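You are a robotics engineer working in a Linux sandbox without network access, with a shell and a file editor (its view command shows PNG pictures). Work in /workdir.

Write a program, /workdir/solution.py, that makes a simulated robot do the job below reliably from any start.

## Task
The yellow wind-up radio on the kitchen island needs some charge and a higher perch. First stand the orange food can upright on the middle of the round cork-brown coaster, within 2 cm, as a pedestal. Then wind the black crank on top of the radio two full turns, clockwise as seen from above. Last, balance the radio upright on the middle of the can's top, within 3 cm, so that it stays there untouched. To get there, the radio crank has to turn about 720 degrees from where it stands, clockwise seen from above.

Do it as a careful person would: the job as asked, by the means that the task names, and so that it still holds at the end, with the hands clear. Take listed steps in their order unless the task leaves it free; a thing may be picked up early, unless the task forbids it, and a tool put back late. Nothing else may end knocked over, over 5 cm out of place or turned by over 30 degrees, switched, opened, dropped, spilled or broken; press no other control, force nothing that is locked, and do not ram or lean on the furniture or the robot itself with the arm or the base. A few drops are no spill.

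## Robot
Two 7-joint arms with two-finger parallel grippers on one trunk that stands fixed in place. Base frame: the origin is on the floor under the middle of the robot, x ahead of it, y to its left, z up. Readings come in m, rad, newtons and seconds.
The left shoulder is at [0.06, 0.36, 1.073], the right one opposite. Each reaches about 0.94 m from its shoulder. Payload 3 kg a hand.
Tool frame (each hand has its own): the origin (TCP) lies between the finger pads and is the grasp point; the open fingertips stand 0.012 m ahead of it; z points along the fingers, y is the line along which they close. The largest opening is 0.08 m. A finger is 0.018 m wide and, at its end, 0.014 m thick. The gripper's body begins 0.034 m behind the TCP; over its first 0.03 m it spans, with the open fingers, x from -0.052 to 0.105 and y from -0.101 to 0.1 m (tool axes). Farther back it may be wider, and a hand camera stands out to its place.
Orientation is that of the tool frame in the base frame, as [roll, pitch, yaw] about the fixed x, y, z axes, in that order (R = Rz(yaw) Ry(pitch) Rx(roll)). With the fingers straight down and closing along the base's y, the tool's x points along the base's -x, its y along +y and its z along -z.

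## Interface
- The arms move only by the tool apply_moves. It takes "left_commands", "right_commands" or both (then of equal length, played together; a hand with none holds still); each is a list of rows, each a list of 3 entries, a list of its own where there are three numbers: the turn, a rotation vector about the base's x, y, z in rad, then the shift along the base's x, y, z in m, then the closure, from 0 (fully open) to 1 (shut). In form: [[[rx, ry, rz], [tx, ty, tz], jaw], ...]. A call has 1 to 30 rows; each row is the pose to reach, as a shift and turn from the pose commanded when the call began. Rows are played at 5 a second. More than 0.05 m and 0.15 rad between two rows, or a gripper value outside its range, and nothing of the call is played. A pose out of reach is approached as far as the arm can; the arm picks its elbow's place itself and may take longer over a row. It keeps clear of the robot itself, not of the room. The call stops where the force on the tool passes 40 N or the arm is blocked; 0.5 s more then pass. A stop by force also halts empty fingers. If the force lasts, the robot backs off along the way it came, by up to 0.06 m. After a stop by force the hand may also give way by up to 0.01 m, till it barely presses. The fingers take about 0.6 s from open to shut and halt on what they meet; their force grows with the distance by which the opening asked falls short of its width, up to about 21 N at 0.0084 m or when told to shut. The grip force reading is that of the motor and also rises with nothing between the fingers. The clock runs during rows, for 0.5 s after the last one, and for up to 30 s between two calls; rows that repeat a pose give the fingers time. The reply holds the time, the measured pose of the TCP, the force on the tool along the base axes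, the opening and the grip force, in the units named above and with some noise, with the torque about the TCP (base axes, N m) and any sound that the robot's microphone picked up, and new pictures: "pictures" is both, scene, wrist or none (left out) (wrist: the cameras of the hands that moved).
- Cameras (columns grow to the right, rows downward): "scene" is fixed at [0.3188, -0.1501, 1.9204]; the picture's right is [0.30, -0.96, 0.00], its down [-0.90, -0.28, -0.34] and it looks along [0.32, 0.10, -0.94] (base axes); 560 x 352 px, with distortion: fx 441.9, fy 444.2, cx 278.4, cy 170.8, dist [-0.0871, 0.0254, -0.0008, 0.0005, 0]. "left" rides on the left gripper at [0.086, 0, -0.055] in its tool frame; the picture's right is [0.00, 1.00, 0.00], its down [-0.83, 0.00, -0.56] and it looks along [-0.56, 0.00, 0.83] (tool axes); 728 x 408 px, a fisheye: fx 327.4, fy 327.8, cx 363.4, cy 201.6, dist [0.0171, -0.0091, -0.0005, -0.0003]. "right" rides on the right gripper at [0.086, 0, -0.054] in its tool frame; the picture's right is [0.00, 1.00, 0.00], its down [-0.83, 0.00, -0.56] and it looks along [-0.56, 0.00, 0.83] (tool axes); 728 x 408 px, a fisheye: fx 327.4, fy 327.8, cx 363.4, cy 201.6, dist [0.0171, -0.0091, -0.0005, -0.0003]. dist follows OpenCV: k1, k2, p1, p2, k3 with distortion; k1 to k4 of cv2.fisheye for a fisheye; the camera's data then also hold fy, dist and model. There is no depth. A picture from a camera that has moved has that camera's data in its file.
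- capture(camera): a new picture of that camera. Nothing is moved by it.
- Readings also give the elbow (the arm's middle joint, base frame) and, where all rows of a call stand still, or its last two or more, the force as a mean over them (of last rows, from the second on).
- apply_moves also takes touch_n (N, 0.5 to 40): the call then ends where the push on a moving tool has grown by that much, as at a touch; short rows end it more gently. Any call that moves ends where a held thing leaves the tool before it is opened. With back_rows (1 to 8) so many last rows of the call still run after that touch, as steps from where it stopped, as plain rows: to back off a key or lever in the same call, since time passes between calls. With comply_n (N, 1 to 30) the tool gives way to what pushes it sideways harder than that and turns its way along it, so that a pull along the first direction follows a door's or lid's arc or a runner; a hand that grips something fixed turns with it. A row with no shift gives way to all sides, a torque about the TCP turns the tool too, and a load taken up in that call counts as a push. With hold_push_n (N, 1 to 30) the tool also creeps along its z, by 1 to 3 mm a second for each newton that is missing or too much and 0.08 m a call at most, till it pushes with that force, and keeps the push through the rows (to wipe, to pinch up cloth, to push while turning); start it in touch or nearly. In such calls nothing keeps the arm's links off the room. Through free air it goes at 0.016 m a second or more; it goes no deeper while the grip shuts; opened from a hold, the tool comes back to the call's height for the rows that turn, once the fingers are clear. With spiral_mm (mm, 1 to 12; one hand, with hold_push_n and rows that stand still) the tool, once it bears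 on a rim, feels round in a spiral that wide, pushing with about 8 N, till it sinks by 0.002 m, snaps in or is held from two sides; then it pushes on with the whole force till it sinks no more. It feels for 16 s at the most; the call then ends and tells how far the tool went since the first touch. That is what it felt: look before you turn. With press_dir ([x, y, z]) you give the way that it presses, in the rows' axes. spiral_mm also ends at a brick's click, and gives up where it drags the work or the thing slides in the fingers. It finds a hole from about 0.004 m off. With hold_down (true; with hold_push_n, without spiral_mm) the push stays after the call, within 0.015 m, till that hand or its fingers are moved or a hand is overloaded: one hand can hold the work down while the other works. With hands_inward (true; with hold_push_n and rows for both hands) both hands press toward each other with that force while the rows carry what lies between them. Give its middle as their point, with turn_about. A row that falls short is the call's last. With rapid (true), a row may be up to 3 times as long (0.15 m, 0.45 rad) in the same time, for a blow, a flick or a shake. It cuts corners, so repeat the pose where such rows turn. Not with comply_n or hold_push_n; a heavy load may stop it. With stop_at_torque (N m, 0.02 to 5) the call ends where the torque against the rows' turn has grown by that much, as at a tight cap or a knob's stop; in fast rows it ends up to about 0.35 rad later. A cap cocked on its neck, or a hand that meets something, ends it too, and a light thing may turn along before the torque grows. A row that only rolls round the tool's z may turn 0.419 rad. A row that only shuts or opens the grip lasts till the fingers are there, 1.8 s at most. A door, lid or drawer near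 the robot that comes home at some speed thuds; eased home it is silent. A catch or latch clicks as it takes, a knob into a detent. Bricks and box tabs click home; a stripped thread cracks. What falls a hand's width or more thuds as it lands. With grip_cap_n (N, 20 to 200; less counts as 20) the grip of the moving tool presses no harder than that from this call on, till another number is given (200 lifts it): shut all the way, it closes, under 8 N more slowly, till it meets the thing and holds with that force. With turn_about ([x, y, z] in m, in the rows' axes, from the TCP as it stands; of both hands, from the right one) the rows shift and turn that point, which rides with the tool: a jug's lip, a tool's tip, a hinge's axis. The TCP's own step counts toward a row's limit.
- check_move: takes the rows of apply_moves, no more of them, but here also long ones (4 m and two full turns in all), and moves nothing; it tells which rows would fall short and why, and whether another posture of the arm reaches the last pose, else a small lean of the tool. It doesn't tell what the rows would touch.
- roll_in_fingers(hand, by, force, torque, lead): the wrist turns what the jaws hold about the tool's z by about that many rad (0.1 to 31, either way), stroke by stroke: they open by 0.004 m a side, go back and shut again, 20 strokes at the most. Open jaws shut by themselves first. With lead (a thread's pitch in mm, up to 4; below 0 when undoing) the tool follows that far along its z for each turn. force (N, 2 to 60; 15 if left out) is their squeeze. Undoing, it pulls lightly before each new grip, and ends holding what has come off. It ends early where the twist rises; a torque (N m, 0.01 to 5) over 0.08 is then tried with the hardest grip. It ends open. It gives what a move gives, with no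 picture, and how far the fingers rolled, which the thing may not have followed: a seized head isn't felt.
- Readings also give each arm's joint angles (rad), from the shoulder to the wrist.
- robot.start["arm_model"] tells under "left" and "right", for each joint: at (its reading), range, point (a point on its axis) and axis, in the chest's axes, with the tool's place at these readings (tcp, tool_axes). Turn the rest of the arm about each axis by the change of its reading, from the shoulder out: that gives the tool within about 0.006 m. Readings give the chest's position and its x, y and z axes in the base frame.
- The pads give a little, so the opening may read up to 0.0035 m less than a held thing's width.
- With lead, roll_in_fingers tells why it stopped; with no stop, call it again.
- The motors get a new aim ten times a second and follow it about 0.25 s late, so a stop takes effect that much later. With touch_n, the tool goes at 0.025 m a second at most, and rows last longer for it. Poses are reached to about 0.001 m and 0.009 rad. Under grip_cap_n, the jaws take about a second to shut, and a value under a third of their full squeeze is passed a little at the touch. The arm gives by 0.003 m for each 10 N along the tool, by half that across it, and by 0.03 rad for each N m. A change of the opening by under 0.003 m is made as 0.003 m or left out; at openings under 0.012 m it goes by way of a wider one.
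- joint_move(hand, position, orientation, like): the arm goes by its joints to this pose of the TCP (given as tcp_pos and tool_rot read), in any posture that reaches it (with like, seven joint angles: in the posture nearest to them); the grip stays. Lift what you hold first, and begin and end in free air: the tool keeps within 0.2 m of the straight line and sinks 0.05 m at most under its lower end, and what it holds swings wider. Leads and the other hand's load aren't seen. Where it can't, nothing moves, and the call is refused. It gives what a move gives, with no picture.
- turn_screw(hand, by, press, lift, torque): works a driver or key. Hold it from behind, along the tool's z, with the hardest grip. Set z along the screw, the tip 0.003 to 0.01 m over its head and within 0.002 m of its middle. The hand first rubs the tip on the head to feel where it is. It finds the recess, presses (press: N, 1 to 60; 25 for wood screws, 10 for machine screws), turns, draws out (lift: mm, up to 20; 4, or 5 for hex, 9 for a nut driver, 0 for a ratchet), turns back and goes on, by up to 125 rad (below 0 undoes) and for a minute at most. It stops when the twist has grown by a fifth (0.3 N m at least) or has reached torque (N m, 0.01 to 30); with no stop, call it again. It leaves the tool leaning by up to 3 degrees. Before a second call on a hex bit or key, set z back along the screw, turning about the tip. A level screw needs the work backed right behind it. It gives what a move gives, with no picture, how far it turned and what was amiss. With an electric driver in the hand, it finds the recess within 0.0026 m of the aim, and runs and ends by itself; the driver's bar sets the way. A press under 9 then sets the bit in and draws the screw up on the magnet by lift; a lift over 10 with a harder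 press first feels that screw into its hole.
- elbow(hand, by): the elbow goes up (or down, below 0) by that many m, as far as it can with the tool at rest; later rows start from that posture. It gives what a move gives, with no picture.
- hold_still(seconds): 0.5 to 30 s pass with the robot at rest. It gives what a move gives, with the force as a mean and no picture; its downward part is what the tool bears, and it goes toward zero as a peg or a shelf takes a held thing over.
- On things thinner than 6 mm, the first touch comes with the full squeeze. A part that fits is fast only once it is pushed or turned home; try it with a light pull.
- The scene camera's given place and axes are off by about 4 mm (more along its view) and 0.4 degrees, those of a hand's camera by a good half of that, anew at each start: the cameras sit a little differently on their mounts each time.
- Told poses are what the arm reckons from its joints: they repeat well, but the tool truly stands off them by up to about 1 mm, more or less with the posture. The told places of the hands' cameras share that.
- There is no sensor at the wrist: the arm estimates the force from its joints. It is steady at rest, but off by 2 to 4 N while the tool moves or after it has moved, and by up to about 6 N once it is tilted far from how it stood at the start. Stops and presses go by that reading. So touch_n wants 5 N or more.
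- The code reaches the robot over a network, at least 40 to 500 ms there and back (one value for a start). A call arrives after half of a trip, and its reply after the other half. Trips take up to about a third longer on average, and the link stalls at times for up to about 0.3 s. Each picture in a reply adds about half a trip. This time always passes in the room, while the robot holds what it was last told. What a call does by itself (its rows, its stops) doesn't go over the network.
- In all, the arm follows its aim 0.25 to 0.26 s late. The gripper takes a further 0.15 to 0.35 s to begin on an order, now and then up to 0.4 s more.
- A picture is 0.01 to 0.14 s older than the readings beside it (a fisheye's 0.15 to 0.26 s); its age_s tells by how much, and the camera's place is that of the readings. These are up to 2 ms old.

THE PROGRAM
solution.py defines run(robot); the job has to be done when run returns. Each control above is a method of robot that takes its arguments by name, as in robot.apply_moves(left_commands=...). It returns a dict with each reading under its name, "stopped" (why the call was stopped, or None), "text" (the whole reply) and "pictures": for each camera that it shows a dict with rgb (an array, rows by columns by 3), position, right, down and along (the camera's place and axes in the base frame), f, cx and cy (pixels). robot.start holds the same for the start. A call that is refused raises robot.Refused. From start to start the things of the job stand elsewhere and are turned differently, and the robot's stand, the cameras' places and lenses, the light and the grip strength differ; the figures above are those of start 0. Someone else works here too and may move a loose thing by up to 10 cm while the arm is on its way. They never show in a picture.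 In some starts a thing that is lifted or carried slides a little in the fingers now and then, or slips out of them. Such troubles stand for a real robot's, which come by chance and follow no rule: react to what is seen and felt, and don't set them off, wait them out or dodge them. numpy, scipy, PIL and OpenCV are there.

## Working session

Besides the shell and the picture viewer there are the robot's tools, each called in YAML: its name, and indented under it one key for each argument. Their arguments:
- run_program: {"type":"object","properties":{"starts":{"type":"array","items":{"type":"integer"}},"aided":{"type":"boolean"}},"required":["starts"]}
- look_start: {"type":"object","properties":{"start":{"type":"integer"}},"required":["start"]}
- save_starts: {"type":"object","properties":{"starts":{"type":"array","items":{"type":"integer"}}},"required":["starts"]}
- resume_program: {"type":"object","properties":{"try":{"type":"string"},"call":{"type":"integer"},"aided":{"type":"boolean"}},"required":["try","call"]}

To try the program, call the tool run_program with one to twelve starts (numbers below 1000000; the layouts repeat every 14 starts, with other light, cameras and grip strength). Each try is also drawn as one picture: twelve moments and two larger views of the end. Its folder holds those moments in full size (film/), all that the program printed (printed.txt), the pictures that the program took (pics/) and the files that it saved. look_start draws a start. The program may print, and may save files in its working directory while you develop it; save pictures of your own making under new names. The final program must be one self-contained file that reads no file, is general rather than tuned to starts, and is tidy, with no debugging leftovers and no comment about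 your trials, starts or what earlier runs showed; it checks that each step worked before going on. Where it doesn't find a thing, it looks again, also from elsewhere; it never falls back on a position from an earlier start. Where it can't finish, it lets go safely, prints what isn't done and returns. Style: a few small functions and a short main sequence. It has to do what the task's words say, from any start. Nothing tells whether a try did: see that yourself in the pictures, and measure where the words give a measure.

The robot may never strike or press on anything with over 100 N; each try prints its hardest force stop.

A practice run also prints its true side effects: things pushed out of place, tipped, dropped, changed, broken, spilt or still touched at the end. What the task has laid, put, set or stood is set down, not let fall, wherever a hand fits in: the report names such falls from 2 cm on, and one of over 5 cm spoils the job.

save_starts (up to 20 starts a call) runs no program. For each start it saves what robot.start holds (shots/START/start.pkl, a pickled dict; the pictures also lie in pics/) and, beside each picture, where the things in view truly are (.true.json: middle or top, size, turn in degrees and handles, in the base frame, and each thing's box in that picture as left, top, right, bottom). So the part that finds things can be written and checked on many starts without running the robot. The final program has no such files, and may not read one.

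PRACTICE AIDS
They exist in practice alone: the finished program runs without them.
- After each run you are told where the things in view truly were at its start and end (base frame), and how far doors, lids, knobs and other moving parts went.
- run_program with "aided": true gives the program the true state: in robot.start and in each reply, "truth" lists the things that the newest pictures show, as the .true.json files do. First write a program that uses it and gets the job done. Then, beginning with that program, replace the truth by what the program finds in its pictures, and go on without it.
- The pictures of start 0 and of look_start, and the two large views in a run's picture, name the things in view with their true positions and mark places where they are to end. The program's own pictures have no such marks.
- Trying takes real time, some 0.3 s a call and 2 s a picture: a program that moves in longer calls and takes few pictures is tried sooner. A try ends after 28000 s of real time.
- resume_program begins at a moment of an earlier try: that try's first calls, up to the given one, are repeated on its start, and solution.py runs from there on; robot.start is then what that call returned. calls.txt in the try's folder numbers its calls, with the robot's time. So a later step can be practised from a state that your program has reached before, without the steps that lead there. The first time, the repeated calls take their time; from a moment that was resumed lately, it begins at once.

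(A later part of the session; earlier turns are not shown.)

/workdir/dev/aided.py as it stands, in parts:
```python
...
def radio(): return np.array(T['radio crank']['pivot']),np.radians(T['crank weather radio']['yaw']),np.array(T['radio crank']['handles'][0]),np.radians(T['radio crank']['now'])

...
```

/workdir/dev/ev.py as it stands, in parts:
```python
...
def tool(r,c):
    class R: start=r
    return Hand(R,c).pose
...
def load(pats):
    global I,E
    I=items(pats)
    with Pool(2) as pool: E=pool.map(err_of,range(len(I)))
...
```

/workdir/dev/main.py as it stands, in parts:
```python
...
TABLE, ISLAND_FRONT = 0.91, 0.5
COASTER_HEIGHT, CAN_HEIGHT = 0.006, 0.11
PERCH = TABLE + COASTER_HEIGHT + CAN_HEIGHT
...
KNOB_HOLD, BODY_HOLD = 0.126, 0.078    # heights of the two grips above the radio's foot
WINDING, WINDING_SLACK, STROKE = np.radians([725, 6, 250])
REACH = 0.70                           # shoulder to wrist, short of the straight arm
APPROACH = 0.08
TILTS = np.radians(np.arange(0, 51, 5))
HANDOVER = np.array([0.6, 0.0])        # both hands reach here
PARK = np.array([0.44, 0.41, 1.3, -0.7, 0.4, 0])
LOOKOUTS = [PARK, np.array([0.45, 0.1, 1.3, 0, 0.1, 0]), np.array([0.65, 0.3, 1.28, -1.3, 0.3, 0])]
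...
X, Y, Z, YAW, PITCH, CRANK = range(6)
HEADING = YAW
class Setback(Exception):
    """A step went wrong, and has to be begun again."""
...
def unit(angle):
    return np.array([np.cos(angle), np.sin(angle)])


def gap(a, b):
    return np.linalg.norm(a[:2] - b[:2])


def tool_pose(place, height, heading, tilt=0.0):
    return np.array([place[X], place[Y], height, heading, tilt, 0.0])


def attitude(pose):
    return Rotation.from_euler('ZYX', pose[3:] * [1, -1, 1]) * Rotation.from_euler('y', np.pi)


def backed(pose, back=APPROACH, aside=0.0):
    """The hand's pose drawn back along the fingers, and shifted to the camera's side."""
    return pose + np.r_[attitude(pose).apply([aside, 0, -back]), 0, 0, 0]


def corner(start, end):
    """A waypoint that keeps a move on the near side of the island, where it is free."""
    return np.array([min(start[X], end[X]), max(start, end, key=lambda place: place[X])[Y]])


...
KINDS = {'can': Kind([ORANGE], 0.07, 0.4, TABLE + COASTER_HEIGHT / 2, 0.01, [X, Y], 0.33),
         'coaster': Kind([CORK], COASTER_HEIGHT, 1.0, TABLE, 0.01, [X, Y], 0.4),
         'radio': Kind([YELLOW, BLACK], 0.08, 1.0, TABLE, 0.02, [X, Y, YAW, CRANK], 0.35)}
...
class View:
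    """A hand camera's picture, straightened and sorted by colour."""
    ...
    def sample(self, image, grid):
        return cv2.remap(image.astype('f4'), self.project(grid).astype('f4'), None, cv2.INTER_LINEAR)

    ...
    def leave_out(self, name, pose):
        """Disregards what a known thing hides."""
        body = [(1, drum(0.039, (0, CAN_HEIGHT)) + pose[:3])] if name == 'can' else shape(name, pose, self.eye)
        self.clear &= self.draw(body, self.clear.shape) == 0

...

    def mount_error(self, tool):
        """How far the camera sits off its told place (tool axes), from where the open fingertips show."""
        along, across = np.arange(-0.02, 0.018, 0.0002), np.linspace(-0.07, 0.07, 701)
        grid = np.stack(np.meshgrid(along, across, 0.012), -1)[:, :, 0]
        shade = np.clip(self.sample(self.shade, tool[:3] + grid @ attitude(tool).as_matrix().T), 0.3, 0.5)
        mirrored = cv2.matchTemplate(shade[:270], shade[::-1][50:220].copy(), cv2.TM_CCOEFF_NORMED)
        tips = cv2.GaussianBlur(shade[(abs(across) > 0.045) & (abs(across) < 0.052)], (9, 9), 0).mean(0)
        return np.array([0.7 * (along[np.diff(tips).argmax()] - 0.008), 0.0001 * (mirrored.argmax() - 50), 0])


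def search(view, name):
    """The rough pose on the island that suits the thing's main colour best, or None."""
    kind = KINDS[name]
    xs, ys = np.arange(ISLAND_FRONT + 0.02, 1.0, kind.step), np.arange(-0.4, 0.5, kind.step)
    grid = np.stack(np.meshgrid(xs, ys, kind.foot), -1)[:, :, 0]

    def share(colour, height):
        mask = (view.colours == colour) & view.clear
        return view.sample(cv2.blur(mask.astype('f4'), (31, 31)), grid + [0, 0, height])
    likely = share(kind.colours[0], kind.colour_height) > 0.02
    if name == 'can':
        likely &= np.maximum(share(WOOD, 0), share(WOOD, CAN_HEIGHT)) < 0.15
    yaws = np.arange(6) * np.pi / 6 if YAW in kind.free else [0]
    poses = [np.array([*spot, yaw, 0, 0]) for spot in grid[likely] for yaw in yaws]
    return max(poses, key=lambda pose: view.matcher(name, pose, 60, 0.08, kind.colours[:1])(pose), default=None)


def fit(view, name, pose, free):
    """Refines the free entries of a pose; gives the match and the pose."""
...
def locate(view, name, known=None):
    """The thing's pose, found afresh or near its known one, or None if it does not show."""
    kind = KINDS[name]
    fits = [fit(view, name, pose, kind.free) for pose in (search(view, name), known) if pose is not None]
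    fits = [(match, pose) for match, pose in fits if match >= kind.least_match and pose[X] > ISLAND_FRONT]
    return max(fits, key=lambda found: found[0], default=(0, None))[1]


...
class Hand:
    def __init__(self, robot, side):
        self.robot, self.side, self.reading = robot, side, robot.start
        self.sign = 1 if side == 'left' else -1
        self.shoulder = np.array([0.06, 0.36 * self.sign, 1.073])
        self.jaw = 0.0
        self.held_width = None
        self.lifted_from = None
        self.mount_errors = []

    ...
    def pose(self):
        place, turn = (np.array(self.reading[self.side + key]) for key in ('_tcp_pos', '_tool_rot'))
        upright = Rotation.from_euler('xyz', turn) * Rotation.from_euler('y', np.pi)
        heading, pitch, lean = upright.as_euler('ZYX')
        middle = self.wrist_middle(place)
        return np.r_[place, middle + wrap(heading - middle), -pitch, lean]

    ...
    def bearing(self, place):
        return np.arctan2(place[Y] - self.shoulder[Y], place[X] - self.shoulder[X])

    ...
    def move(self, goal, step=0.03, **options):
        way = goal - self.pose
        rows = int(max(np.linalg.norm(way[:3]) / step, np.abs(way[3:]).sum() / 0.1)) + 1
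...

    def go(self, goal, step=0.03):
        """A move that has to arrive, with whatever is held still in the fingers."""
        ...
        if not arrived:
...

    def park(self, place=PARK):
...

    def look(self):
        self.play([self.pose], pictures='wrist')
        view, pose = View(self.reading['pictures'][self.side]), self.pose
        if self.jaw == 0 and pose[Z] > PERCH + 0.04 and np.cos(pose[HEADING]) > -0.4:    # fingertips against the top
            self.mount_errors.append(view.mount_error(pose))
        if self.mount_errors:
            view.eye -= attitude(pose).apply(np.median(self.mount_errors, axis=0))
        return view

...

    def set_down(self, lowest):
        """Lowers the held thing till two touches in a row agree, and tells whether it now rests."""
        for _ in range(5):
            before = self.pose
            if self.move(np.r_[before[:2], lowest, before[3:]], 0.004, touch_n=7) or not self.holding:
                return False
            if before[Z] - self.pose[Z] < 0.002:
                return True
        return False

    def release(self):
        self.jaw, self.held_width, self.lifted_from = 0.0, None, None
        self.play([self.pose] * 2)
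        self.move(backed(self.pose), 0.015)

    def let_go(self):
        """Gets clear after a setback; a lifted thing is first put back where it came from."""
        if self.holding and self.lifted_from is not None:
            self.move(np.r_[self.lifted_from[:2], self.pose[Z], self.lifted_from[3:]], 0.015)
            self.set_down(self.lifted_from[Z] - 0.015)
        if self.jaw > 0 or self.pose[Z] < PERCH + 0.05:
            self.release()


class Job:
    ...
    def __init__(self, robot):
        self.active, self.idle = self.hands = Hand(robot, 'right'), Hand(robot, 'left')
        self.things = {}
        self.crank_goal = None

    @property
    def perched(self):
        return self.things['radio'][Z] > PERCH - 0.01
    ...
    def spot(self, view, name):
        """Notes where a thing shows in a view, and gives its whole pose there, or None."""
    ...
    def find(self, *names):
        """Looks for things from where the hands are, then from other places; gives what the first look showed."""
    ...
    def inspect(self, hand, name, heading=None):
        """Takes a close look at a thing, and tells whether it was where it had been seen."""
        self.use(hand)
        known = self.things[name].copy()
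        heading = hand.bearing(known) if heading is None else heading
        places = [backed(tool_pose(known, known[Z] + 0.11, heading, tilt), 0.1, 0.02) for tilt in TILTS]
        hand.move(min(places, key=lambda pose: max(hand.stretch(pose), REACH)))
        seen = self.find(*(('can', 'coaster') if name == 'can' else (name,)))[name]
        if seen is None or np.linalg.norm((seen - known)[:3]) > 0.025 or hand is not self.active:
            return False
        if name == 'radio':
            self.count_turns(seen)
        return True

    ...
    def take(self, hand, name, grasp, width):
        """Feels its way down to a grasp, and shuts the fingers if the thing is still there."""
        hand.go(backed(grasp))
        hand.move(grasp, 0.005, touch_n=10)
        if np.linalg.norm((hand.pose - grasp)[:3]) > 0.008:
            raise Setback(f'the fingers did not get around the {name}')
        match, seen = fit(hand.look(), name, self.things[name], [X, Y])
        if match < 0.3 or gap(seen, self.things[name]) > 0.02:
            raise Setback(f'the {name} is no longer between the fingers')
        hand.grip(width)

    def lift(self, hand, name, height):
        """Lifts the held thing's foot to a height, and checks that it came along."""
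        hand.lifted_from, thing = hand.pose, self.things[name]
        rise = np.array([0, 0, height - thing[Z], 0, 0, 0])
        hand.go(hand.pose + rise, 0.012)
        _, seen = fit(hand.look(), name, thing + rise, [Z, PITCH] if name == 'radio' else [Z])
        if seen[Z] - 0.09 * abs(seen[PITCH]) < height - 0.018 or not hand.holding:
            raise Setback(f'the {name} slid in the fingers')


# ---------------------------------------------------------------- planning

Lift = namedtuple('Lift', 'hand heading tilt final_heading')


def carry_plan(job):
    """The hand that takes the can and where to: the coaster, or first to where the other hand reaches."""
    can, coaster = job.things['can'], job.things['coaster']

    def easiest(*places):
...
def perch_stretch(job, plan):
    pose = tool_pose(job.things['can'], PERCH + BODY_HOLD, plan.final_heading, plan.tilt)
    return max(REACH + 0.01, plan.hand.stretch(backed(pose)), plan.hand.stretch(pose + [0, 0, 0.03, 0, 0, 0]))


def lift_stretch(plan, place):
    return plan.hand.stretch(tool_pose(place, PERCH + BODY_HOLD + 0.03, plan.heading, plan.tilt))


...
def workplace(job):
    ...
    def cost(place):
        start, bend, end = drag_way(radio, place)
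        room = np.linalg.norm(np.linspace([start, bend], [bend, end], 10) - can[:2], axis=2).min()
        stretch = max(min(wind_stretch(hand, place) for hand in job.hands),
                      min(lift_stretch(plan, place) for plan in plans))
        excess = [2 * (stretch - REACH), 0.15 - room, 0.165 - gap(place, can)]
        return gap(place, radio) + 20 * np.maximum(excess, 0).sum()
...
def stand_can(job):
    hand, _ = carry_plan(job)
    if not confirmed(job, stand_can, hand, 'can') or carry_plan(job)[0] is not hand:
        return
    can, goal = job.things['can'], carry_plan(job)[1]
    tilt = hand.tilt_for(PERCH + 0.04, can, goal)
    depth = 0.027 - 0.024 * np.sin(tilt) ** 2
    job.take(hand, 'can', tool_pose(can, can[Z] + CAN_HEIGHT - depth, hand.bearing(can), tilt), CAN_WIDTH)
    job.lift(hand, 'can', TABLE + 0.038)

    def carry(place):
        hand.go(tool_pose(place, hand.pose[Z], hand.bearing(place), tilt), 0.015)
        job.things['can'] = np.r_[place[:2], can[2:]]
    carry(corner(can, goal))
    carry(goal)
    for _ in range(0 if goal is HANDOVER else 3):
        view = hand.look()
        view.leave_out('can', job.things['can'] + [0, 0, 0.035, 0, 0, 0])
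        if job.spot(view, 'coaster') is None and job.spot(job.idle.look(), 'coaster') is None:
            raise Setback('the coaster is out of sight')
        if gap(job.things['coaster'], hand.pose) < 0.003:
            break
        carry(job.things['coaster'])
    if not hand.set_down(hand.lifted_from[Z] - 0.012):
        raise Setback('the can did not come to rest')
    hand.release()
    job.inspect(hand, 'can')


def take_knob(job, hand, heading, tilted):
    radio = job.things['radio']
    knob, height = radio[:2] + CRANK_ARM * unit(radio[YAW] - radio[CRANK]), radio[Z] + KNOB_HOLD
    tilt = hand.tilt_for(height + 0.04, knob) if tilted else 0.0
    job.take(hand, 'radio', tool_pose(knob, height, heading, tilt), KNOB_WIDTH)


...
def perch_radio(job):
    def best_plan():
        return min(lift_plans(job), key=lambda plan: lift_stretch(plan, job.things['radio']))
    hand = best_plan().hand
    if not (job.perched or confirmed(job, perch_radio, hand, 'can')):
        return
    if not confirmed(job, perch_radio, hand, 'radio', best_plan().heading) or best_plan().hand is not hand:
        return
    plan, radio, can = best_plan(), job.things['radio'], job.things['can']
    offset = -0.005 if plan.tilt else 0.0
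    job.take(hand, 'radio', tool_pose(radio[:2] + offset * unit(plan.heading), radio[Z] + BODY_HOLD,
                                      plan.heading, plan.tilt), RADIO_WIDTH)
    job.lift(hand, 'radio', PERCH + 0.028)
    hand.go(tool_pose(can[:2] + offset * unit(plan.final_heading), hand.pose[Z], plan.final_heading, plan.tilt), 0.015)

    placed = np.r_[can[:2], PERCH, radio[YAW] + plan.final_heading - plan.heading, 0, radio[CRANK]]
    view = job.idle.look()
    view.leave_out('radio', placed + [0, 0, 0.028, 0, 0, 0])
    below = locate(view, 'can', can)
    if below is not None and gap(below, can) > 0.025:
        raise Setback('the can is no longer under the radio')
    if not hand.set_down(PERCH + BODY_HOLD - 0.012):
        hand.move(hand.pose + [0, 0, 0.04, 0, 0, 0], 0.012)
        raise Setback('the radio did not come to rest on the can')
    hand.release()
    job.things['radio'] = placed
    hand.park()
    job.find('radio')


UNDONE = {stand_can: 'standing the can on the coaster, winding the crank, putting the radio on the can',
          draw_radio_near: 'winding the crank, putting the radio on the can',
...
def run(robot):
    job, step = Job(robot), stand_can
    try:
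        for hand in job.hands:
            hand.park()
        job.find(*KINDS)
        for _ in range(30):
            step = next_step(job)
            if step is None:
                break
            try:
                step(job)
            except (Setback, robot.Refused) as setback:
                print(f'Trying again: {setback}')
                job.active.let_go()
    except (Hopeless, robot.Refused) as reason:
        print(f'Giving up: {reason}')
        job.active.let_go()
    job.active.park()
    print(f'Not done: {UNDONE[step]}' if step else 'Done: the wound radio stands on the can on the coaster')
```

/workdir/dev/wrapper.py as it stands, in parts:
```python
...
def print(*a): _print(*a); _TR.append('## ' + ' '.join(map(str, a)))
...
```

```bash
cd /workdir/dev; python - <<'EOF'
s=open('main.py').read()
a=s.index('    def mount_error'); b=s.index('def search')
s=s[:a]+'''    def mount_error(self, tool):
        """How far the camera sits off its told place (tool axes), from the edges of the open fingers' black pads."""
        shifts = np.arange(-0.009, 0.009, 0.0001)

        def edge(start, end, way):
            grid = np.linspace([*start, 0.012], [*end, 0.012], 30) + shifts[:, None, None] * way
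            shade = np.clip(self.sample(self.shade, tool[:3] + grid @ attitude(tool).as_matrix().T), 0.3, 0.45).mean(1)
            return shifts[np.argmax(shade[10:] - shade[:-10]) + 5]
        flanks = [edge([-0.006, 0.059 * side], [0.004, 0.0526 * side], [0, side, 0]) for side in (1, -1)]
        x, y = np.mean(flanks) / 0.64, (flanks[0] - flanks[1]) / 2
        tip = min(edge([0.008, y + 0.044 * side], [0.008, y + 0.049 * side], [1, 0, 0]) for side in (1, -1))
        return np.array([x, y, (tip - x) / 1.16])


'''+s[b:]
s=s.replace(""" and np.cos(pose[HEADING]) > -0.4:    # fingertips against the top""",":")
open('main.py','w').write(s)
EOF
cat > cal.py <<'EOF'
import ev,sys,pickle; from main import *; import data
from multiprocessing import Pool
np.set_printoptions(precision=1,suppress=True,linewidth=170)
def job(j):
    d,i,tag,c,p,r,P=ev.I[j]; out=[]
    if r[c+'_grip_width']<0.079 or 'inspect' not in tag or (i>20 and d[-1]=='4'): return out
    t=ev.tool(r,c); v=View(p); eye=v.eye.copy()
    e=np.median([ev.E[k] for k in range(j+1) if ev.I[k][0]==d and ev.I[k][3]==c and ev.E[k] is not None],0)
    tip=e[2]*1.16+e[0]
    for name in ('radio','can'):
        if name not in P or gap(t,P[name])>0.07: continue
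        row=[]
        for q in ([0.7*tip,e[1],0],e,e+[0.0005,0,-0.0005]):
            v.eye=eye-attitude(t).apply(q); m,pose=fit(v,name,P[name]+[.002,.002,0.003*(name=='can')-(P[name][2]-.91),0,0,0],KINDS[name].free); x=pose-P[name]
            row+=[x[:2]@unit(t[3])*1e3,x[:2]@unit(t[3]+np.pi/2)*1e3]
        out.append((name+tag[:4]+(str(round(P[name][2],3)) if name=='can' else ''),np.r_[row,e*1e3,np.degrees(x[5])]))
    return out
ev.load('014*,015*')
with Pool(2) as pool: R=sum(pool.map(job,range(len(ev.I))),[])
for k in sorted({x[0] for x in R}):
    A=np.array([x[1] for x in R if x[0]==k]); print(k,len(A),'mean',A.mean(0),'std',A.std(0))
EOF
python cal.py
```

```text
canperc0.916 10 mean [ 0.5 -0.6  1.3 -0.5  1.5 -0.4  0.6  1.  -1.4  0. ] std [0.7 1.  1.  1.  1.  1.  1.8 2.5 2.3 0. ]
canstan0.91 10 mean [-1.7  0.1 -1.2 -0.2 -1.   0.1 -0.   0.6 -1.   0. ] std [0.7 0.6 0.8 0.7 0.6 0.9 2.2 2.2 1.8 0. ]
canstan0.916 7 mean [ 0.4 -0.7  1.1 -0.6  1.3 -0.4  0.7  0.5 -1.5  0. ] std [0.5 1.  0.9 0.8 0.8 0.8 2.1 2.5 1.9 0. ]
radiodraw 8 mean [ 0.9 -1.2  1.4 -1.   1.9 -1.   0.  -2.4 -0.8 -0.6] std [2.  0.6 0.7 0.4 0.9 0.4 1.1 1.2 2.3 1.9]
radioperc 9 mean [-1.2  0.4 -0.4  0.4 -0.   0.3  0.5  1.2 -1.3  0.1] std [1.4 0.8 1.2 0.8 1.  0.8 1.9 2.5 2.4 0.6]
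radiowind 29 mean [ 0.2 -0.4  0.7 -0.4  0.9 -0.3 -0.1 -2.3 -0.7 -0.3] std [1.9 0.5 0.7 0.5 0.7 0.6 1.3 1.3 2.2 0.9]
```

```bash
cd /workdir/dev; python - <<'EOF'
s=open('main.py').read()
s=s.replace("""    if below is not None and gap(below, can) > 0.025:
""","""    if below is not None and 0.07 * gap(view.eye, can) < gap(below, can) < 0.15:    # a far view is less exact
""")
s=s.replace("for _ in range(30):\n            step = next_step","for _ in range(20):\n            step = next_step")
open('main.py','w').write(s)
EOF
cd ..; cat dev/main.py dev/wrapper.py > solution.py; python -c "import solution"
```

```text
(no output)
```

run_program:
  starts: [5,8,9,10,11,12,13]
  aided: true

```text
start 5: the program ran to its end; ended at 213 s after 89 calls; force stops 0; side effects: none; picture: runs/016_start5/film.png
truly, at the start (base frame, m): peaches can middle [0.697, 0.159, 0.965], turned -89.0 degrees; coaster middle [0.575, 0.196, 0.913], turned 65.0 degrees; radio crank middle [0.887, -0.156, 1.021], turned to -0.0 degrees (shut 0.0, open 360.0); crank weather radio middle [0.887, -0.122, 0.958], turned -90.0 degrees; radio band dial middle [0.843, -0.164, 0.94], turned to 0.0 degrees (shut 0.0, open 120.0); radio switch middle [0.843, -0.116, 0.943], turned to -0.0 degrees (shut 0.0, open 30.0); cereal bowl middle [0.88, 0.15, 0.941], turned 180.0 degrees; white paper bag middle [0.94, 0.34, 0.999]
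truly, at the end (base frame, m): peaches can middle [0.575, 0.194, 0.971], turned -89.0 degrees; coaster middle [0.575, 0.196, 0.913], turned 65.0 degrees; radio crank middle [0.572, 0.162, 1.137], turned to 726.5 degrees (shut 0.0, open 360.0); crank weather radio middle [0.576, 0.196, 1.074], turned -90.0 degrees; radio switch middle [0.532, 0.202, 1.058], turned to -0.0 degrees (shut 0.0, open 30.0); radio band dial middle [0.532, 0.154, 1.056], turned to 0.0 degrees (shut 0.0, open 120.0)
truly, parts that move: radio crank turns from 0 (shut) to 360 (open) degrees: -0 at the start, -0 to 726.5 on the way, 726.5 at the end; radio band dial turns from 0 (shut) to 120 (open) degrees: 0 at the start, 0 to 0 on the way, 0 at the end; radio switch turns from 0 (shut) to 30 (open) degrees: -0 at the start, -0 to -0 on the way, -0 at the end; island right drawer slides from 0 (shut) to 390 (open) mm: 0 at the start, 0 to 0 on the way, 0 at the end; island middle top drawer slides from 0 (shut) to 390 (open) mm: 0 at the start, 0 to 0 on the way, 0 at the end; coin bank lid turns from 0 (shut) to 90 (open) degrees: -0 at the start, -0 to -0 on the way, -0 at the end
Done: the wound radio stands on the can on the coaster

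start 8: the program ran to its end; ended at 242 s after 102 calls; force stops 0; side effects: none; picture: runs/016_start8/film.png
truly, at the start (base frame, m): peaches can middle [0.617, 0.14, 0.965], turned 117.0 degrees; coaster middle [0.708, 0.346, 0.913], turned 16.0 degrees; radio crank middle [0.804, -0.163, 1.021], turned to -0.0 degrees (shut 0.0, open 360.0); crank weather radio middle [0.804, -0.129, 0.958], turned -90.0 degrees
truly, at the end (base frame, m): peaches can middle [0.709, 0.346, 0.971], turned 128.0 degrees; coaster middle [0.708, 0.346, 0.913], turned 16.0 degrees; radio crank middle [0.708, 0.313, 1.137], turned to 722.2 degrees (shut 0.0, open 360.0); crank weather radio middle [0.709, 0.347, 1.074], turned -89.0 degrees; radio switch middle [0.665, 0.352, 1.058], turned to -0.0 degrees (shut 0.0, open 30.0); radio band dial middle [0.665, 0.304, 1.056], turned to 0.0 degrees (shut 0.0, open 120.0)
truly, parts that move: radio crank turns from 0 (shut) to 360 (open) degrees: -0 at the start, -0.5 to 722.2 on the way, 722.2 at the end; radio switch turns from 0 (shut) to 30 (open) degrees: -0 at the start, -0 to -0 on the way, -0 at the end; radio band dial turns from 0 (shut) to 120 (open) degrees: 0 at the start, 0 to 0 on the way, 0 at the end; island right drawer slides from 0 (shut) to 390 (open) mm: 0 at the start, 0 to 0 on the way, 0 at the end; island middle top drawer slides from 0 (shut) to 390 (open) mm: 0 at the start, 0 to 0 on the way, 0 at the end; kitchen scale tare button slides from 0 (shut) to 2 (open) mm: -0 at the start, -0 to -0 on the way, -0 at the end
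Trying again: the can slid in the fingers
Done: the wound radio stands on the can on the coaster

start 9: the program ran to its end; ended at 224 s after 99 calls; force stops 0; side effects: none; picture: runs/016_start9/film.png
truly, at the start (base frame, m): peaches can middle [0.706, -0.041, 0.965], turned -1.0 degrees; coaster middle [0.61, 0.099, 0.913], turned -81.0 degrees; radio crank middle [0.881, -0.153, 1.021], turned to -0.0 degrees (shut 0.0, open 360.0); crank weather radio middle [0.881, -0.119, 0.958], turned -90.0 degrees
truly, at the end (base frame, m): peaches can middle [0.61, 0.097, 0.971], turned 14.0 degrees; coaster middle [0.61, 0.099, 0.913], turned -81.0 degrees; radio crank middle [0.611, 0.066, 1.137], turned to 720.2 degrees (shut 0.0, open 360.0); crank weather radio middle [0.611, 0.1, 1.074], turned -90.0 degrees; radio switch middle [0.567, 0.106, 1.059], turned to -0.0 degrees (shut 0.0, open 30.0); radio band dial middle [0.566, 0.058, 1.056], turned to 0.0 degrees (shut 0.0, open 120.0)
truly, parts that move: radio crank turns from 0 (shut) to 360 (open) degrees: -0 at the start, -0.7 to 720.5 on the way, 720.2 at the end; radio switch turns from 0 (shut) to 30 (open) degrees: -0 at the start, -0 to -0 on the way, -0 at the end; radio band dial turns from 0 (shut) to 120 (open) degrees: 0 at the start, 0 to 0 on the way, 0 at the end; island right drawer slides from 0 (shut) to 390 (open) mm: 0 at the start, 0 to 0 on the way, 0 at the end; coin bank lid turns from 0 (shut) to 90 (open) degrees: -0 at the start, -0 to -0 on the way, -0 at the end
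Trying again: the can is no longer between the fingers
Done: the wound radio stands on the can on the coaster

start 10: the program ran to its end; ended at 240 s after 106 calls; force stops 0; side effects: none; picture: runs/016_start10/film.png
truly, at the start (base frame, m): peaches can middle [0.693, -0.05, 0.965], turned 41.0 degrees; coaster middle [0.656, 0.225, 0.913], turned 94.0 degrees; radio crank middle [0.797, -0.091, 1.021], turned to -0.0 degrees (shut 0.0, open 360.0); crank weather radio middle [0.797, -0.057, 0.958], turned -90.0 degrees; radio band dial middle [0.753, -0.099, 0.94], turned to 0.0 degrees (shut 0.0, open 120.0)
truly, at the end (base frame, m): peaches can middle [0.655, 0.224, 0.971], turned 54.0 degrees; coaster middle [0.656, 0.225, 0.913], turned 94.0 degrees; radio crank middle [0.652, 0.192, 1.137], turned to 724.1 degrees (shut 0.0, open 360.0); crank weather radio middle [0.655, 0.226, 1.074], turned -90.0 degrees; radio switch middle [0.611, 0.232, 1.058], turned to -0.0 degrees (shut 0.0, open 30.0); radio band dial middle [0.61, 0.184, 1.056], turned to 0.0 degrees (shut 0.0, open 120.0)
truly, parts that move: radio crank turns from 0 (shut) to 360 (open) degrees: -0 at the start, -1.3 to 724.1 on the way, 724.1 at the end; radio band dial turns from 0 (shut) to 120 (open) degrees: 0 at the start, 0 to 0 on the way, 0 at the end; island right drawer slides from 0 (shut) to 390 (open) mm: 0 at the start, 0 to 0 on the way, 0 at the end; radio switch turns from 0 (shut) to 30 (open) degrees: -0 at the start, -0 to -0 on the way, -0 at the end; island middle top drawer slides from 0 (shut) to 390 (open) mm: 0 at the start, 0 to 0 on the way, 0 at the end; kitchen scale tare button slides from 0 (shut) to 2 (open) mm: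 -0 at the start, -0 to -0 on the way, -0 at the end
Trying again: the fingers did not get around the can
Done: the wound radio stands on the can on the coaster

start 11: the program ran to its end; ended at 218 s after 87 calls; force stops 0; side effects: none; picture: runs/016_start11/film.png
truly, at the start (base frame, m): peaches can middle [0.747, -0.044, 0.965], turned -36.0 degrees; coaster middle [0.65, 0.133, 0.913], turned -80.0 degrees; radio crank middle [0.861, -0.183, 1.021], turned to -0.0 degrees (shut 0.0, open 360.0); crank weather radio middle [0.861, -0.149, 0.958], turned -90.0 degrees
truly, at the end (base frame, m): peaches can middle [0.651, 0.134, 0.971], turned -21.0 degrees; coaster middle [0.65, 0.133, 0.913], turned -80.0 degrees; radio crank middle [0.65, 0.103, 1.137], turned to 722.5 degrees (shut 0.0, open 360.0); crank weather radio middle [0.652, 0.137, 1.074], turned -91.0 degrees; radio switch middle [0.609, 0.144, 1.059], turned to -0.0 degrees (shut 0.0, open 30.0); radio band dial middle [0.607, 0.096, 1.056], turned to 0.0 degrees (shut 0.0, open 120.0)
truly, parts that move: radio crank turns from 0 (shut) to 360 (open) degrees: -0 at the start, -0.2 to 722.5 on the way, 722.5 at the end; radio switch turns from 0 (shut) to 30 (open) degrees: -0 at the start, -0 to -0 on the way, -0 at the end; radio band dial turns from 0 (shut) to 120 (open) degrees: 0 at the start, 0 to 0 on the way, 0 at the end; island right drawer slides from 0 (shut) to 390 (open) mm: 0 at the start, 0 to 0 on the way, 0 at the end
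Done: the wound radio stands on the can on the coaster

start 12: the program ran to its end; ended at 253 s after 107 calls; force stops 0; side effects: none; picture: runs/016_start12/film.png
truly, at the start (base frame, m): peaches can middle [0.711, 0.095, 0.965], turned 123.0 degrees; coaster middle [0.543, 0.112, 0.913], turned -77.0 degrees; radio crank middle [0.855, -0.221, 1.021], turned to -0.0 degrees (shut 0.0, open 360.0); crank weather radio middle [0.855, -0.187, 0.958], turned -90.0 degrees
truly, at the end (base frame, m): peaches can middle [0.544, 0.112, 0.971], turned 119.0 degrees; coaster middle [0.543, 0.112, 0.913], turned -77.0 degrees; radio crank middle [0.543, 0.083, 1.137], turned to 721.7 degrees (shut 0.0, open 360.0); crank weather radio middle [0.544, 0.116, 1.074], turned -90.0 degrees; radio switch middle [0.5, 0.122, 1.059], turned to -0.0 degrees (shut 0.0, open 30.0); radio band dial middle [0.499, 0.074, 1.056], turned to 0.0 degrees (shut 0.0, open 120.0)
truly, parts that move: radio crank turns from 0 (shut) to 360 (open) degrees: -0 at the start, -0.3 to 721.7 on the way, 721.7 at the end; radio switch turns from 0 (shut) to 30 (open) degrees: -0 at the start, -0 to -0 on the way, -0 at the end; island right drawer slides from 0 (shut) to 390 (open) mm: 0 at the start, 0 to 0 on the way, 0 at the end; radio band dial turns from 0 (shut) to 120 (open) degrees: 0 at the start, 0 to 0 on the way, 0 at the end; island middle top drawer slides from 0 (shut) to 390 (open) mm: 0 at the start, 0 to 0 on the way, 0 at the end
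Trying again: the right hand lost its hold
Done: the wound radio stands on the can on the coaster

start 13: the program ran to its end; ended at 218 s after 85 calls; force stops 0; side effects: none; picture: runs/016_start13/film.png
truly, at the start (base frame, m): peaches can middle [0.618, -0.063, 0.965], turned 18.0 degrees; coaster middle [0.546, 0.105, 0.913], turned -82.0 degrees; radio crank middle [0.886, -0.205, 1.021], turned to -0.0 degrees (shut 0.0, open 360.0); crank weather radio middle [0.886, -0.171, 0.958], turned -90.0 degrees; radio band dial middle [0.842, -0.213, 0.94], turned to 0.0 degrees (shut 0.0, open 120.0); radio switch middle [0.842, -0.165, 0.943], turned to -0.0 degrees (shut 0.0, open 30.0)
truly, at the end (base frame, m): peaches can middle [0.547, 0.105, 0.971], turned 34.0 degrees; coaster middle [0.546, 0.105, 0.913], turned -82.0 degrees; radio crank middle [0.548, 0.074, 1.137], turned to 720.0 degrees (shut 0.0, open 360.0); crank weather radio middle [0.548, 0.108, 1.074], turned -90.0 degrees; radio switch middle [0.505, 0.114, 1.059], turned to -0.0 degrees (shut 0.0, open 30.0); radio band dial middle [0.504, 0.066, 1.056], turned to 0.0 degrees (shut 0.0, open 120.0)
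truly, parts that move: radio crank turns from 0 (shut) to 360 (open) degrees: -0 at the start, -0.3 to 720.3 on the way, 720 at the end; radio band dial turns from 0 (shut) to 120 (open) degrees: 0 at the start, 0 to 0 on the way, 0 at the end; radio switch turns from 0 (shut) to 30 (open) degrees: -0 at the start, -0 to -0 on the way, -0 at the end; island right drawer slides from 0 (shut) to 390 (open) mm: 0 at the start, 0 to 0 on the way, 0 at the end; coin bank lid turns from 0 (shut) to 90 (open) degrees: -0 at the start, -0 to -0 on the way, -0 at the end
Done: the wound radio stands on the can on the coaster
```

```bash
cd /workdir; python dev/tr.py '016*' | grep -v "WC/\|PR/take\|DR/take" | cut -c1-150
```

```text
===== 016_start10
3r p0 find [0.797 -0.059 0.910 -90 0 -0] ca 0.62[2 -6] co 0.79[-1 -9] ra 0.71[-9 -4 3 0 -7]
6l p1 SC/inspect [0.693 -0.050 0.910 0 0 0] ca 0.70[-2 0] co 0.98[-3 0]
8 17.4 l stand_can/take [ 0.691 -0.049  1.032] F[ 0.5 -1.5  1.6] w0.0799 STOP stopped in row 12 (left hand): the force on the tool changed by as muc
## Trying again: the fingers did not get around the can
12l p2 SC/inspect [0.696 0.010 0.910 0 0 0] ca 0.47[-2 -0] co 0.97[-3 -0]
14l p3 SC/inspect [0.696 0.010 0.910 0 0 0] ca 0.67[-2 1] co 0.98[-3 0]
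17l p4 SC/take [0.696 0.010 0.910 0 0 0] ca 0.73[3 1]
20l p5 SC/lift [0.696 0.009 0.945 0 0 0] ca 0.72[-2 2 z6]
23l p6 SC [0.655 0.225 0.945 0 0 0] co 0.95[-1 -0]
29l p7 SC/inspect [0.655 0.225 0.916 0 0 0] ca 0.70[1 0] co 0.94[-1 -1]
32r p8 DR/inspect [0.797 -0.059 0.910 -90 0 -0] ra 0.67[2 -1 -0 0 -1]
89l p19 PR/inspect [0.691 -0.068 0.910 -103 0 724] ca 0.70[0 -0] co 0.93[-1 -0]
91l p20 PR/inspect [0.691 -0.068 0.910 -103 0 724] ra 0.76[-0 1 0 0 -0]
97l p22 PR/lift [0.691 -0.070 1.046 -102 3 724] ra 0.72[0 2 z5 -0 -4 1]
99r p23 PR [0.655 0.222 1.047 -90 3 724] ca 0.63[6 5]
105l p24 PR [0.655 0.224 1.026 -90 0 724] ra 0.60[-3 -0 4 0 1]
## Done: the wound radio stands on the can on the coaster
===== 016_start11
3r p0 find [0.861 -0.151 0.910 -90 0 -0] ca 0.38[0 1] co 0.74[0 -3] ra 0.59[1 -4 -2 0 2]
5r p1 SC/inspect [0.747 -0.044 0.910 0 0 0] ca 0.50[-1 -3] co 0.92[0 -3]
8r p2 SC/take [0.747 -0.044 0.910 0 0 0] ca 0.76[1 -1]
11r p3 SC/lift [0.748 -0.046 0.944 0 0 0] ca 0.74[-2 -1 z5]
14r p4 SC [0.651 0.133 0.944 0 0 0] co 0.95[1 -2]
20r p5 SC/inspect [0.651 0.134 0.916 0 0 0] ca 0.59[3 -1] co 0.94[1 -1]
22r p6 DR/inspect [0.861 -0.151 0.910 -90 0 -0] ra 0.64[3 -1 -1 0 -2]
70l p15 PR/inspect [0.673 -0.078 0.910 -88 0 722] ca 0.68[2 1] co 0.94[1 2]
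72l p16 PR/inspect [0.673 -0.078 0.910 -88 0 722] ra 0.83[0 1 1 0 1]
78l p18 PR/lift [0.673 -0.078 1.053 -88 0 722] ra 0.77[0 1 1 0 1]
80r p19 PR [0.652 0.135 1.053 -91 0 722] ca 0.36[6 7]
86l p20 PR [0.652 0.135 1.026 -91 0 722] ra 0.61[2 0 3 0 1]
## Done: the wound radio stands on the can on the coaster
===== 016_start12
3r p0 find [0.855 -0.189 0.910 -90 0 -0] ca 0.64[6 0] co 0.73[3 -4] ra 0.54[7 -5 -2 0 3]
6l p1 SC/inspect [0.711 0.095 0.910 0 0 0] ca 0.89[-3 -0] co 0.00[3 -4]
7r p2 SC/inspect [0.711 0.095 0.910 0 0 0] co 0.87[5 -3]
10l p3 SC/take [0.711 0.095 0.910 0 0 0] ca 0.90[-0 -1]
13l p4 SC/lift [0.711 0.096 0.945 0 0 0] ca 0.88[-2 -1 z5]
16l p5 SC [0.549 0.109 0.945 0 0 0] co 0.95[-2 0]
18l p6 SC [0.543 0.112 0.945 0 0 0] co 0.93[-1 0]
24l p7 SC/inspect [0.544 0.112 0.916 0 0 0] ca 0.81[-0 -0] co 0.91[-1 0]
27r p8 DR/inspect [0.855 -0.189 0.910 -90 0 -0] ra 0.67[3 -2 -0 0 -2]
73r p17 PR/inspect [0.726 -0.183 0.910 -101 0 721] ca 0.74[2 1] co 0.95[2 -2]
75r p18 PR/inspect [0.726 -0.183 0.910 -101 0 721] ra 0.80[2 -2 0 0 1]
81r p20 PR/lift [0.727 -0.184 1.054 -101 0 721] ra 0.67[1 -1 z4 0 -1 1]
82 203.7 r perch_radio/go [ 0.651 -0.059  1.131] F[-0.8 -0.7 -0.4] w0.0495 STOP stopped in row 11 (right hand): the held thing left the tool; the comm
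## Trying again: the right hand lost its hold
86r p21 PR/inspect [0.699 -0.072 0.910 -99 0 722] ca 0.74[1 0] co 0.95[2 -2]
88r p22 PR/inspect [0.699 -0.072 0.910 -99 0 722] ra 0.81[-0 -1 1 0 0]
90r p23 PR/inspect [0.699 -0.072 0.910 -99 0 722] ca 0.73[1 0] co 0.96[2 -2]
92r p24 PR/inspect [0.699 -0.072 0.910 -99 0 722] ra 0.78[0 -2 -0 0 0]
98r p26 PR/lift [0.699 -0.073 1.054 -99 0 722] ra 0.68[0 -1 z4 -0 -1 0]
100l p27 PR [0.544 0.114 1.049 -90 0 722] ca 0.81[3 -7]
106r p28 PR [0.544 0.114 1.026 -90 0 722] ra 0.59[4 -5 -1 0 4]
## Done: the wound radio stands on the can on the coaster
===== 016_start13
3r p0 find [0.886 -0.173 0.910 -90 0 -0] ca 0.59[2 -5] co 0.76[-4 -3] ra 0.57[-2 -5 -2 0 2]
5r p1 SC/inspect [0.618 -0.063 0.910 0 0 0] ca 0.69[-2 -2] co 0.91[-1 -1]
8r p2 SC/take [0.618 -0.063 0.910 0 0 0] ca 0.77[0 -1]
11r p3 SC/lift [0.618 -0.065 0.945 0 0 0] ca 0.76[-2 -0 z4]
14r p4 SC [0.547 0.105 0.945 0 0 0] co 0.95[-0 -1]
20r p5 SC/inspect [0.547 0.105 0.916 0 0 0] ca 0.65[0 0] co 0.95[-1 -1]
22r p6 DR/inspect [0.886 -0.173 0.910 -90 0 -0] ra 0.62[2 -0 -1 0 -2]
68r p15 PR/inspect [0.717 -0.171 0.910 -81 0 720] ca 0.61[1 -0] co 0.94[-1 -1]
70r p16 PR/inspect [0.717 -0.171 0.910 -81 0 720] ra 0.82[0 -2 -0 0 -0]
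76r p18 PR/lift [0.717 -0.171 1.054 -81 0 720] ra 0.66[0 -1 -0 -0 -1]
78l p19 PR [0.548 0.105 1.049 -90 0 720] ca 0.74[2 -6]
84r p20 PR [0.548 0.106 1.026 -90 0 720] ra 0.55[-0 -9 -1 0 2]
## Done: the wound radio stands on the can on the coaster
===== 016_start5
3r p0 find [0.887 -0.124 0.910 -90 0 -0] ca 0.71[5 -1] co 0.83[4 -4] ra 0.60[6 -4 -1 0 8]
6l p1 SC/inspect [0.697 0.159 0.910 0 0 0] ca 0.50[-1 -0] co 0.99[-2 -1]
9l p2 SC/take [0.697 0.159 0.910 0 0 0] ca 0.65[0 -0]
12l p3 SC/lift [0.697 0.158 0.944 0 0 0] ca 0.75[-2 1 z6]
15l p4 SC [0.574 0.195 0.944 0 0 0] co 0.94[-1 -0]
21l p5 SC/inspect [0.575 0.195 0.916 0 0 0] ca 0.53[1 0] co 0.91[-0 -1]
24r p6 DR/inspect [0.887 -0.124 0.910 -90 0 -0] ra 0.62[4 -0 -0 0 3]
72l p15 PR/inspect [0.680 -0.064 0.910 -90 0 726] ca 0.55[1 -0] co 0.91[-0 -1]
74l p16 PR/inspect [0.680 -0.064 0.910 -90 0 726] ra 0.81[-0 0 -1 0 -0]
80l p18 PR/lift [0.679 -0.065 1.054 -90 0 726] ra 0.78[0 2 0 -1 -1]
82r p19 PR [0.576 0.193 1.054 -90 0 726] ca 0.77[8 9]
88l p20 PR [0.576 0.194 1.026 -90 0 726] ra 0.64[-2 -3 2 0 -3]
## Done: the wound radio stands on the can on the coaster
===== 016_start8
3r p0 find [0.804 -0.131 0.910 -90 0 -0] ca 0.47[2 6] co 0.03[89 -500] ra 0.55[-1 -4 -2 0 7]
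4l p1 find [0.804 -0.131 0.910 -90 0 -0] co 0.90[-3 2]
7l p2 SC/inspect [0.617 0.140 0.910 0 0 0] ca 0.91[-1 1] co 0.93[-1 -0]
10l p3 SC/take [0.617 0.140 0.910 0 0 0] ca 0.89[2 -0]
13l p4 SC/lift [0.615 0.140 0.910 0 0 0] ca 0.86[1 1]
## Trying again: the can slid in the fingers
19l p5 SC/inspect [0.614 0.141 0.910 0 0 0] ca 0.90[-2 1] co 0.93[-1 -0]
22l p6 SC/take [0.614 0.141 0.910 0 0 0] ca 0.89[1 -0]
25l p7 SC/lift [0.614 0.141 0.945 0 0 0] ca 0.88[-2 1 z5]
28l p8 SC [0.708 0.346 0.944 0 0 0] co 0.94[-1 0]
34l p9 SC/inspect [0.709 0.346 0.916 0 0 0] ca 0.90[-0 -0] co 0.92[-2 -0]
37r p10 DR/inspect [0.804 -0.131 0.910 -90 0 -0] ra 0.67[1 0 -1 0 -1]
85l p19 PR/inspect [0.687 -0.069 0.910 -96 0 722] ca 0.91[-0 -0] co 0.92[-1 0]
87l p20 PR/inspect [0.687 -0.069 0.910 -96 0 722] ra 0.81[-0 1 0 0 -0]
93l p22 PR/lift [0.686 -0.069 1.053 -96 0 722] ra 0.81[1 1 0 -2 0]
95r p23 PR [0.709 0.345 1.053 -89 0 722] ca 0.50[11 17]
101l p24 PR [0.709 0.345 1.026 -89 0 722] ra 0.53[-3 -2 10 0 3]
## Done: the wound radio stands on the can on the coaster
===== 016_start9
3r p0 find [0.881 -0.121 0.910 -90 0 -0] ca 0.54[3 -5] co 0.80[2 -7] ra 0.51[-1 -8 -2 0 10]
5r p1 SC/inspect [0.706 -0.041 0.910 0 0 0] ca 0.66[-2 -2] co 0.92[0 -3]
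8r p2 SC/take [0.614 -0.031 0.910 0 0 0] ca 0.00[90 -12]
## Trying again: the can is no longer between the fingers
12r p3 SC/inspect [0.614 -0.031 0.910 0 0 0] ca 0.00[90 -12] co 0.79[-0 -2]
13l p4 SC/inspect [0.614 -0.031 0.910 0 0 0] ca 0.62[1 -3]
16l p5 SC/inspect [0.614 -0.031 0.910 0 0 0] ca 0.54[-3 0] co 0.96[-5 -2]
19l p6 SC/take [0.614 -0.031 0.910 0 0 0] ca 0.63[-0 -0]
22l p7 SC/lift [0.612 -0.032 0.945 0 0 0] ca 0.61[-1 1]
25l p8 SC [0.607 0.096 0.944 0 0 0] co 0.94[-2 -1]
27l p9 SC [0.610 0.098 0.945 0 0 0] co 0.95[-1 -0]
33l p10 SC/inspect [0.610 0.097 0.916 0 0 0] ca 0.56[-0 -1] co 0.94[-1 -1]
36r p11 DR/inspect [0.881 -0.121 0.910 -90 0 -0] ra 0.61[2 0 -2 0 -5]
82r p20 PR/inspect [0.706 -0.120 0.910 -86 0 720] ca 0.70[-0 0] co 0.92[-1 -2]
84r p21 PR/inspect [0.706 -0.120 0.910 -86 0 720] ra 0.80[-0 -1 -0 0 0]
90r p23 PR/lift [0.706 -0.121 1.050 -86 0 720] ra 0.69[-0 -0 -0 -0 0]
92l p24 PR [0.611 0.098 1.050 -90 0 720] ca 0.66[5 -7]
98r p25 PR [0.611 0.098 1.026 -90 0 720] ra 0.55[4 -3 -2 0 3]
## Done: the wound radio stands on the can on the coaster
```

```bash
cd /workdir/dev; cp main.py main_v2.py; python - <<'EOF'
s=open('main.py').read()
def rep(a,b):
    global s
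    assert s.count(a)==1,(a,s.count(a)); s=s.replace(a,b)
rep("np.radians([725, 6, 250])","np.radians([728, 6, 250])")
rep("APPROACH = 0.08\n","APPROACH = 0.08\nHOVER = 0.028                          # of a carried thing above what it passes over\nELBOW_ROOM = 0.165                     # between the middles of the radio and the can\n")
s=s.replace('ELBOW_ROOM = 0.165                     #','SPACING = 0.165                        #')
rep("0.165 - gap(place, can)","SPACING - gap(place, can)")
rep("PERCH + BODY_HOLD + 0.03, plan.heading","PERCH + BODY_HOLD + HOVER, plan.heading")
rep("pose + [0, 0, 0.03, 0, 0, 0]","raised(pose, HOVER)")
rep('''def corner(start, end):''','''def raised(pose, by):
    return pose + [0, 0, by, 0, 0, 0]


def corner(start, end):''')
# Hand
rep("""        self.held_width = None
        self.lifted_from = None
""","""        self.held_width = None
        self.resting = None    # the pose in which what it has lifted can be put down
""")
rep("self.jaw, self.held_width, self.lifted_from = 0.0, None, None","self.jaw, self.held_width, self.resting = 0.0, None, None")
rep('''a lifted thing is first put back where it came from."""
        if self.holding and self.lifted_from is not None:
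            self.move(np.r_[self.lifted_from[:2], self.pose[Z], self.lifted_from[3:]], 0.015)
            self.set_down(self.lifted_from[Z] - 0.015)
''','''a lifted thing is first put down."""
        if self.holding and self.resting is not None:
            self.move(raised(self.resting, self.pose[Z] - self.resting[Z]), 0.015)
            self.set_down(self.resting[Z])
''')
rep('''    def set_down(self, lowest):''','''    def set_down(self, height):''')
rep("if self.move(np.r_[before[:2], lowest, before[3:]], 0.004, touch_n=7) or not self.holding:","if self.move(raised(before, height - 0.012 - before[Z]), 0.004, touch_n=7) or not self.holding:")
rep('"""Lowers the held thing till two','"""Lowers to about this height, till two')
rep("agree, and tells whether it now rests.","agree; tells whether the held thing rests.")
# Job
rep("""        self.crank_goal = None

""","""        self.crank_goal = None
        self.setbacks = 0

""")
rep('''        places = [backed(tool_pose(known, known[Z] + 0.11, heading, tilt), 0.1, 0.02) for tilt in TILTS]
''','''        aside = 0.015 * np.sin(2 * self.setbacks) * unit(heading + np.pi / 2)    # a fresh angle for each new try
        places = [backed(tool_pose(known[:2] + aside, known[Z] + 0.11, heading, tilt), 0.1, 0.02) for tilt in TILTS]
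''')
rep("gap(seen, self.things[name]) > 0.02:","gap(seen, self.things[name]) > 0.012:")
a=s.index("    def lift(self, hand, name, height):"); b=s.index("# ---------------------------------------------------------------- planning")
s=s[:a]+'''    def lift(self, hand, name, height):
        """Lifts the held thing's foot to a height, and checks that it came along."""
        hand.resting = hand.pose if hand.resting is None else hand.resting
        rise = height - self.things[name][Z]
        hand.go(raised(hand.resting, rise), 0.012)
        _, seen = fit(hand.look(), name, raised(self.things[name], rise), [Z, PITCH] if name == 'radio' else [Z])
        if seen[Z] - 0.09 * abs(seen[PITCH]) < height - 0.016 or not hand.holding:
            raise Setback(f'the {name} slid in the fingers')

    def carry(self, hand, name, place, heading):
        """Moves the lifted thing level to a place where it could be put down."""
        start, thing = hand.pose, self.things[name]
        way = np.r_[place[:2] - thing[:2], 0, heading - start[HEADING], 0, 0]
        hand.go(start + way, 0.018)
        thing += way
        hand.resting += way


'''+s[b:]
# stand_can
a=s.index("    job.lift(hand, 'can', TABLE + 0.038)"); b=s.index("def take_knob")
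s=s[:a]+'''    job.lift(hand, 'can', can[Z] + COASTER_HEIGHT + HOVER)
    for place in (corner(can, goal), goal):
        job.carry(hand, 'can', place, hand.bearing(place))
    for _ in range(0 if goal is HANDOVER else 3):
        view = hand.look()
        view.leave_out('can', raised(can, COASTER_HEIGHT + HOVER))
        if job.spot(view, 'coaster') is None and job.spot(job.idle.look(), 'coaster') is None:
            raise Setback('the coaster is out of sight')
        if gap(goal, can) < 0.003:
            break
        job.carry(hand, 'can', goal, hand.bearing(goal))
    if not hand.set_down(hand.resting[Z]):
        raise Setback('the can did not come to rest')
    hand.release()
    job.inspect(hand, 'can')


'''+s[b:]
a=s.index("    job.lift(hand, 'radio', PERCH + 0.028)"); b=s.index("UNDONE = ")
s=s[:a]+'''    over = tool_pose(can[:2] + offset * unit(plan.final_heading), PERCH + BODY_HOLD + HOVER, plan.final_heading, plan.tilt)
    if not job.perched:
        job.lift(hand, 'radio', TABLE + HOVER)
        share = max(0, 1 - SPACING / gap(radio, can))
        job.carry(hand, 'radio', radio + share * (can - radio), plan.heading + share * (plan.final_heading - plan.heading))
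    job.lift(hand, 'radio', PERCH + HOVER)
    placed = np.r_[can[:2], PERCH, radio[YAW] + plan.final_heading - hand.pose[HEADING], 0, radio[CRANK]]
    hand.go(over, 0.022)

    view = job.idle.look()
    view.leave_out('radio', raised(placed, HOVER))
    below = locate(view, 'can', can)
    if below is not None and 0.07 * gap(view.eye, can) < gap(below, can) < 0.15:    # a far view is less exact
        raise Setback('the can is no longer under the radio')
    if not hand.set_down(PERCH + BODY_HOLD):
        hand.move(over, 0.012)
        raise Setback('the radio did not come to rest on the can')
    hand.release()
    job.things['radio'] = placed
    hand.park()
    job.find('radio')


'''+s[b:]
rep("""                print(f'Trying again: {setback}')
""","""                print(f'Trying again: {setback}')
                job.setbacks += 1
""")
open('main.py','w').write(s)
EOF
grep -n lifted_from main.py; cd ..; cat dev/main.py dev/wrapper.py > solution.py; python -c "import solution"
```

```text
(no output)
```

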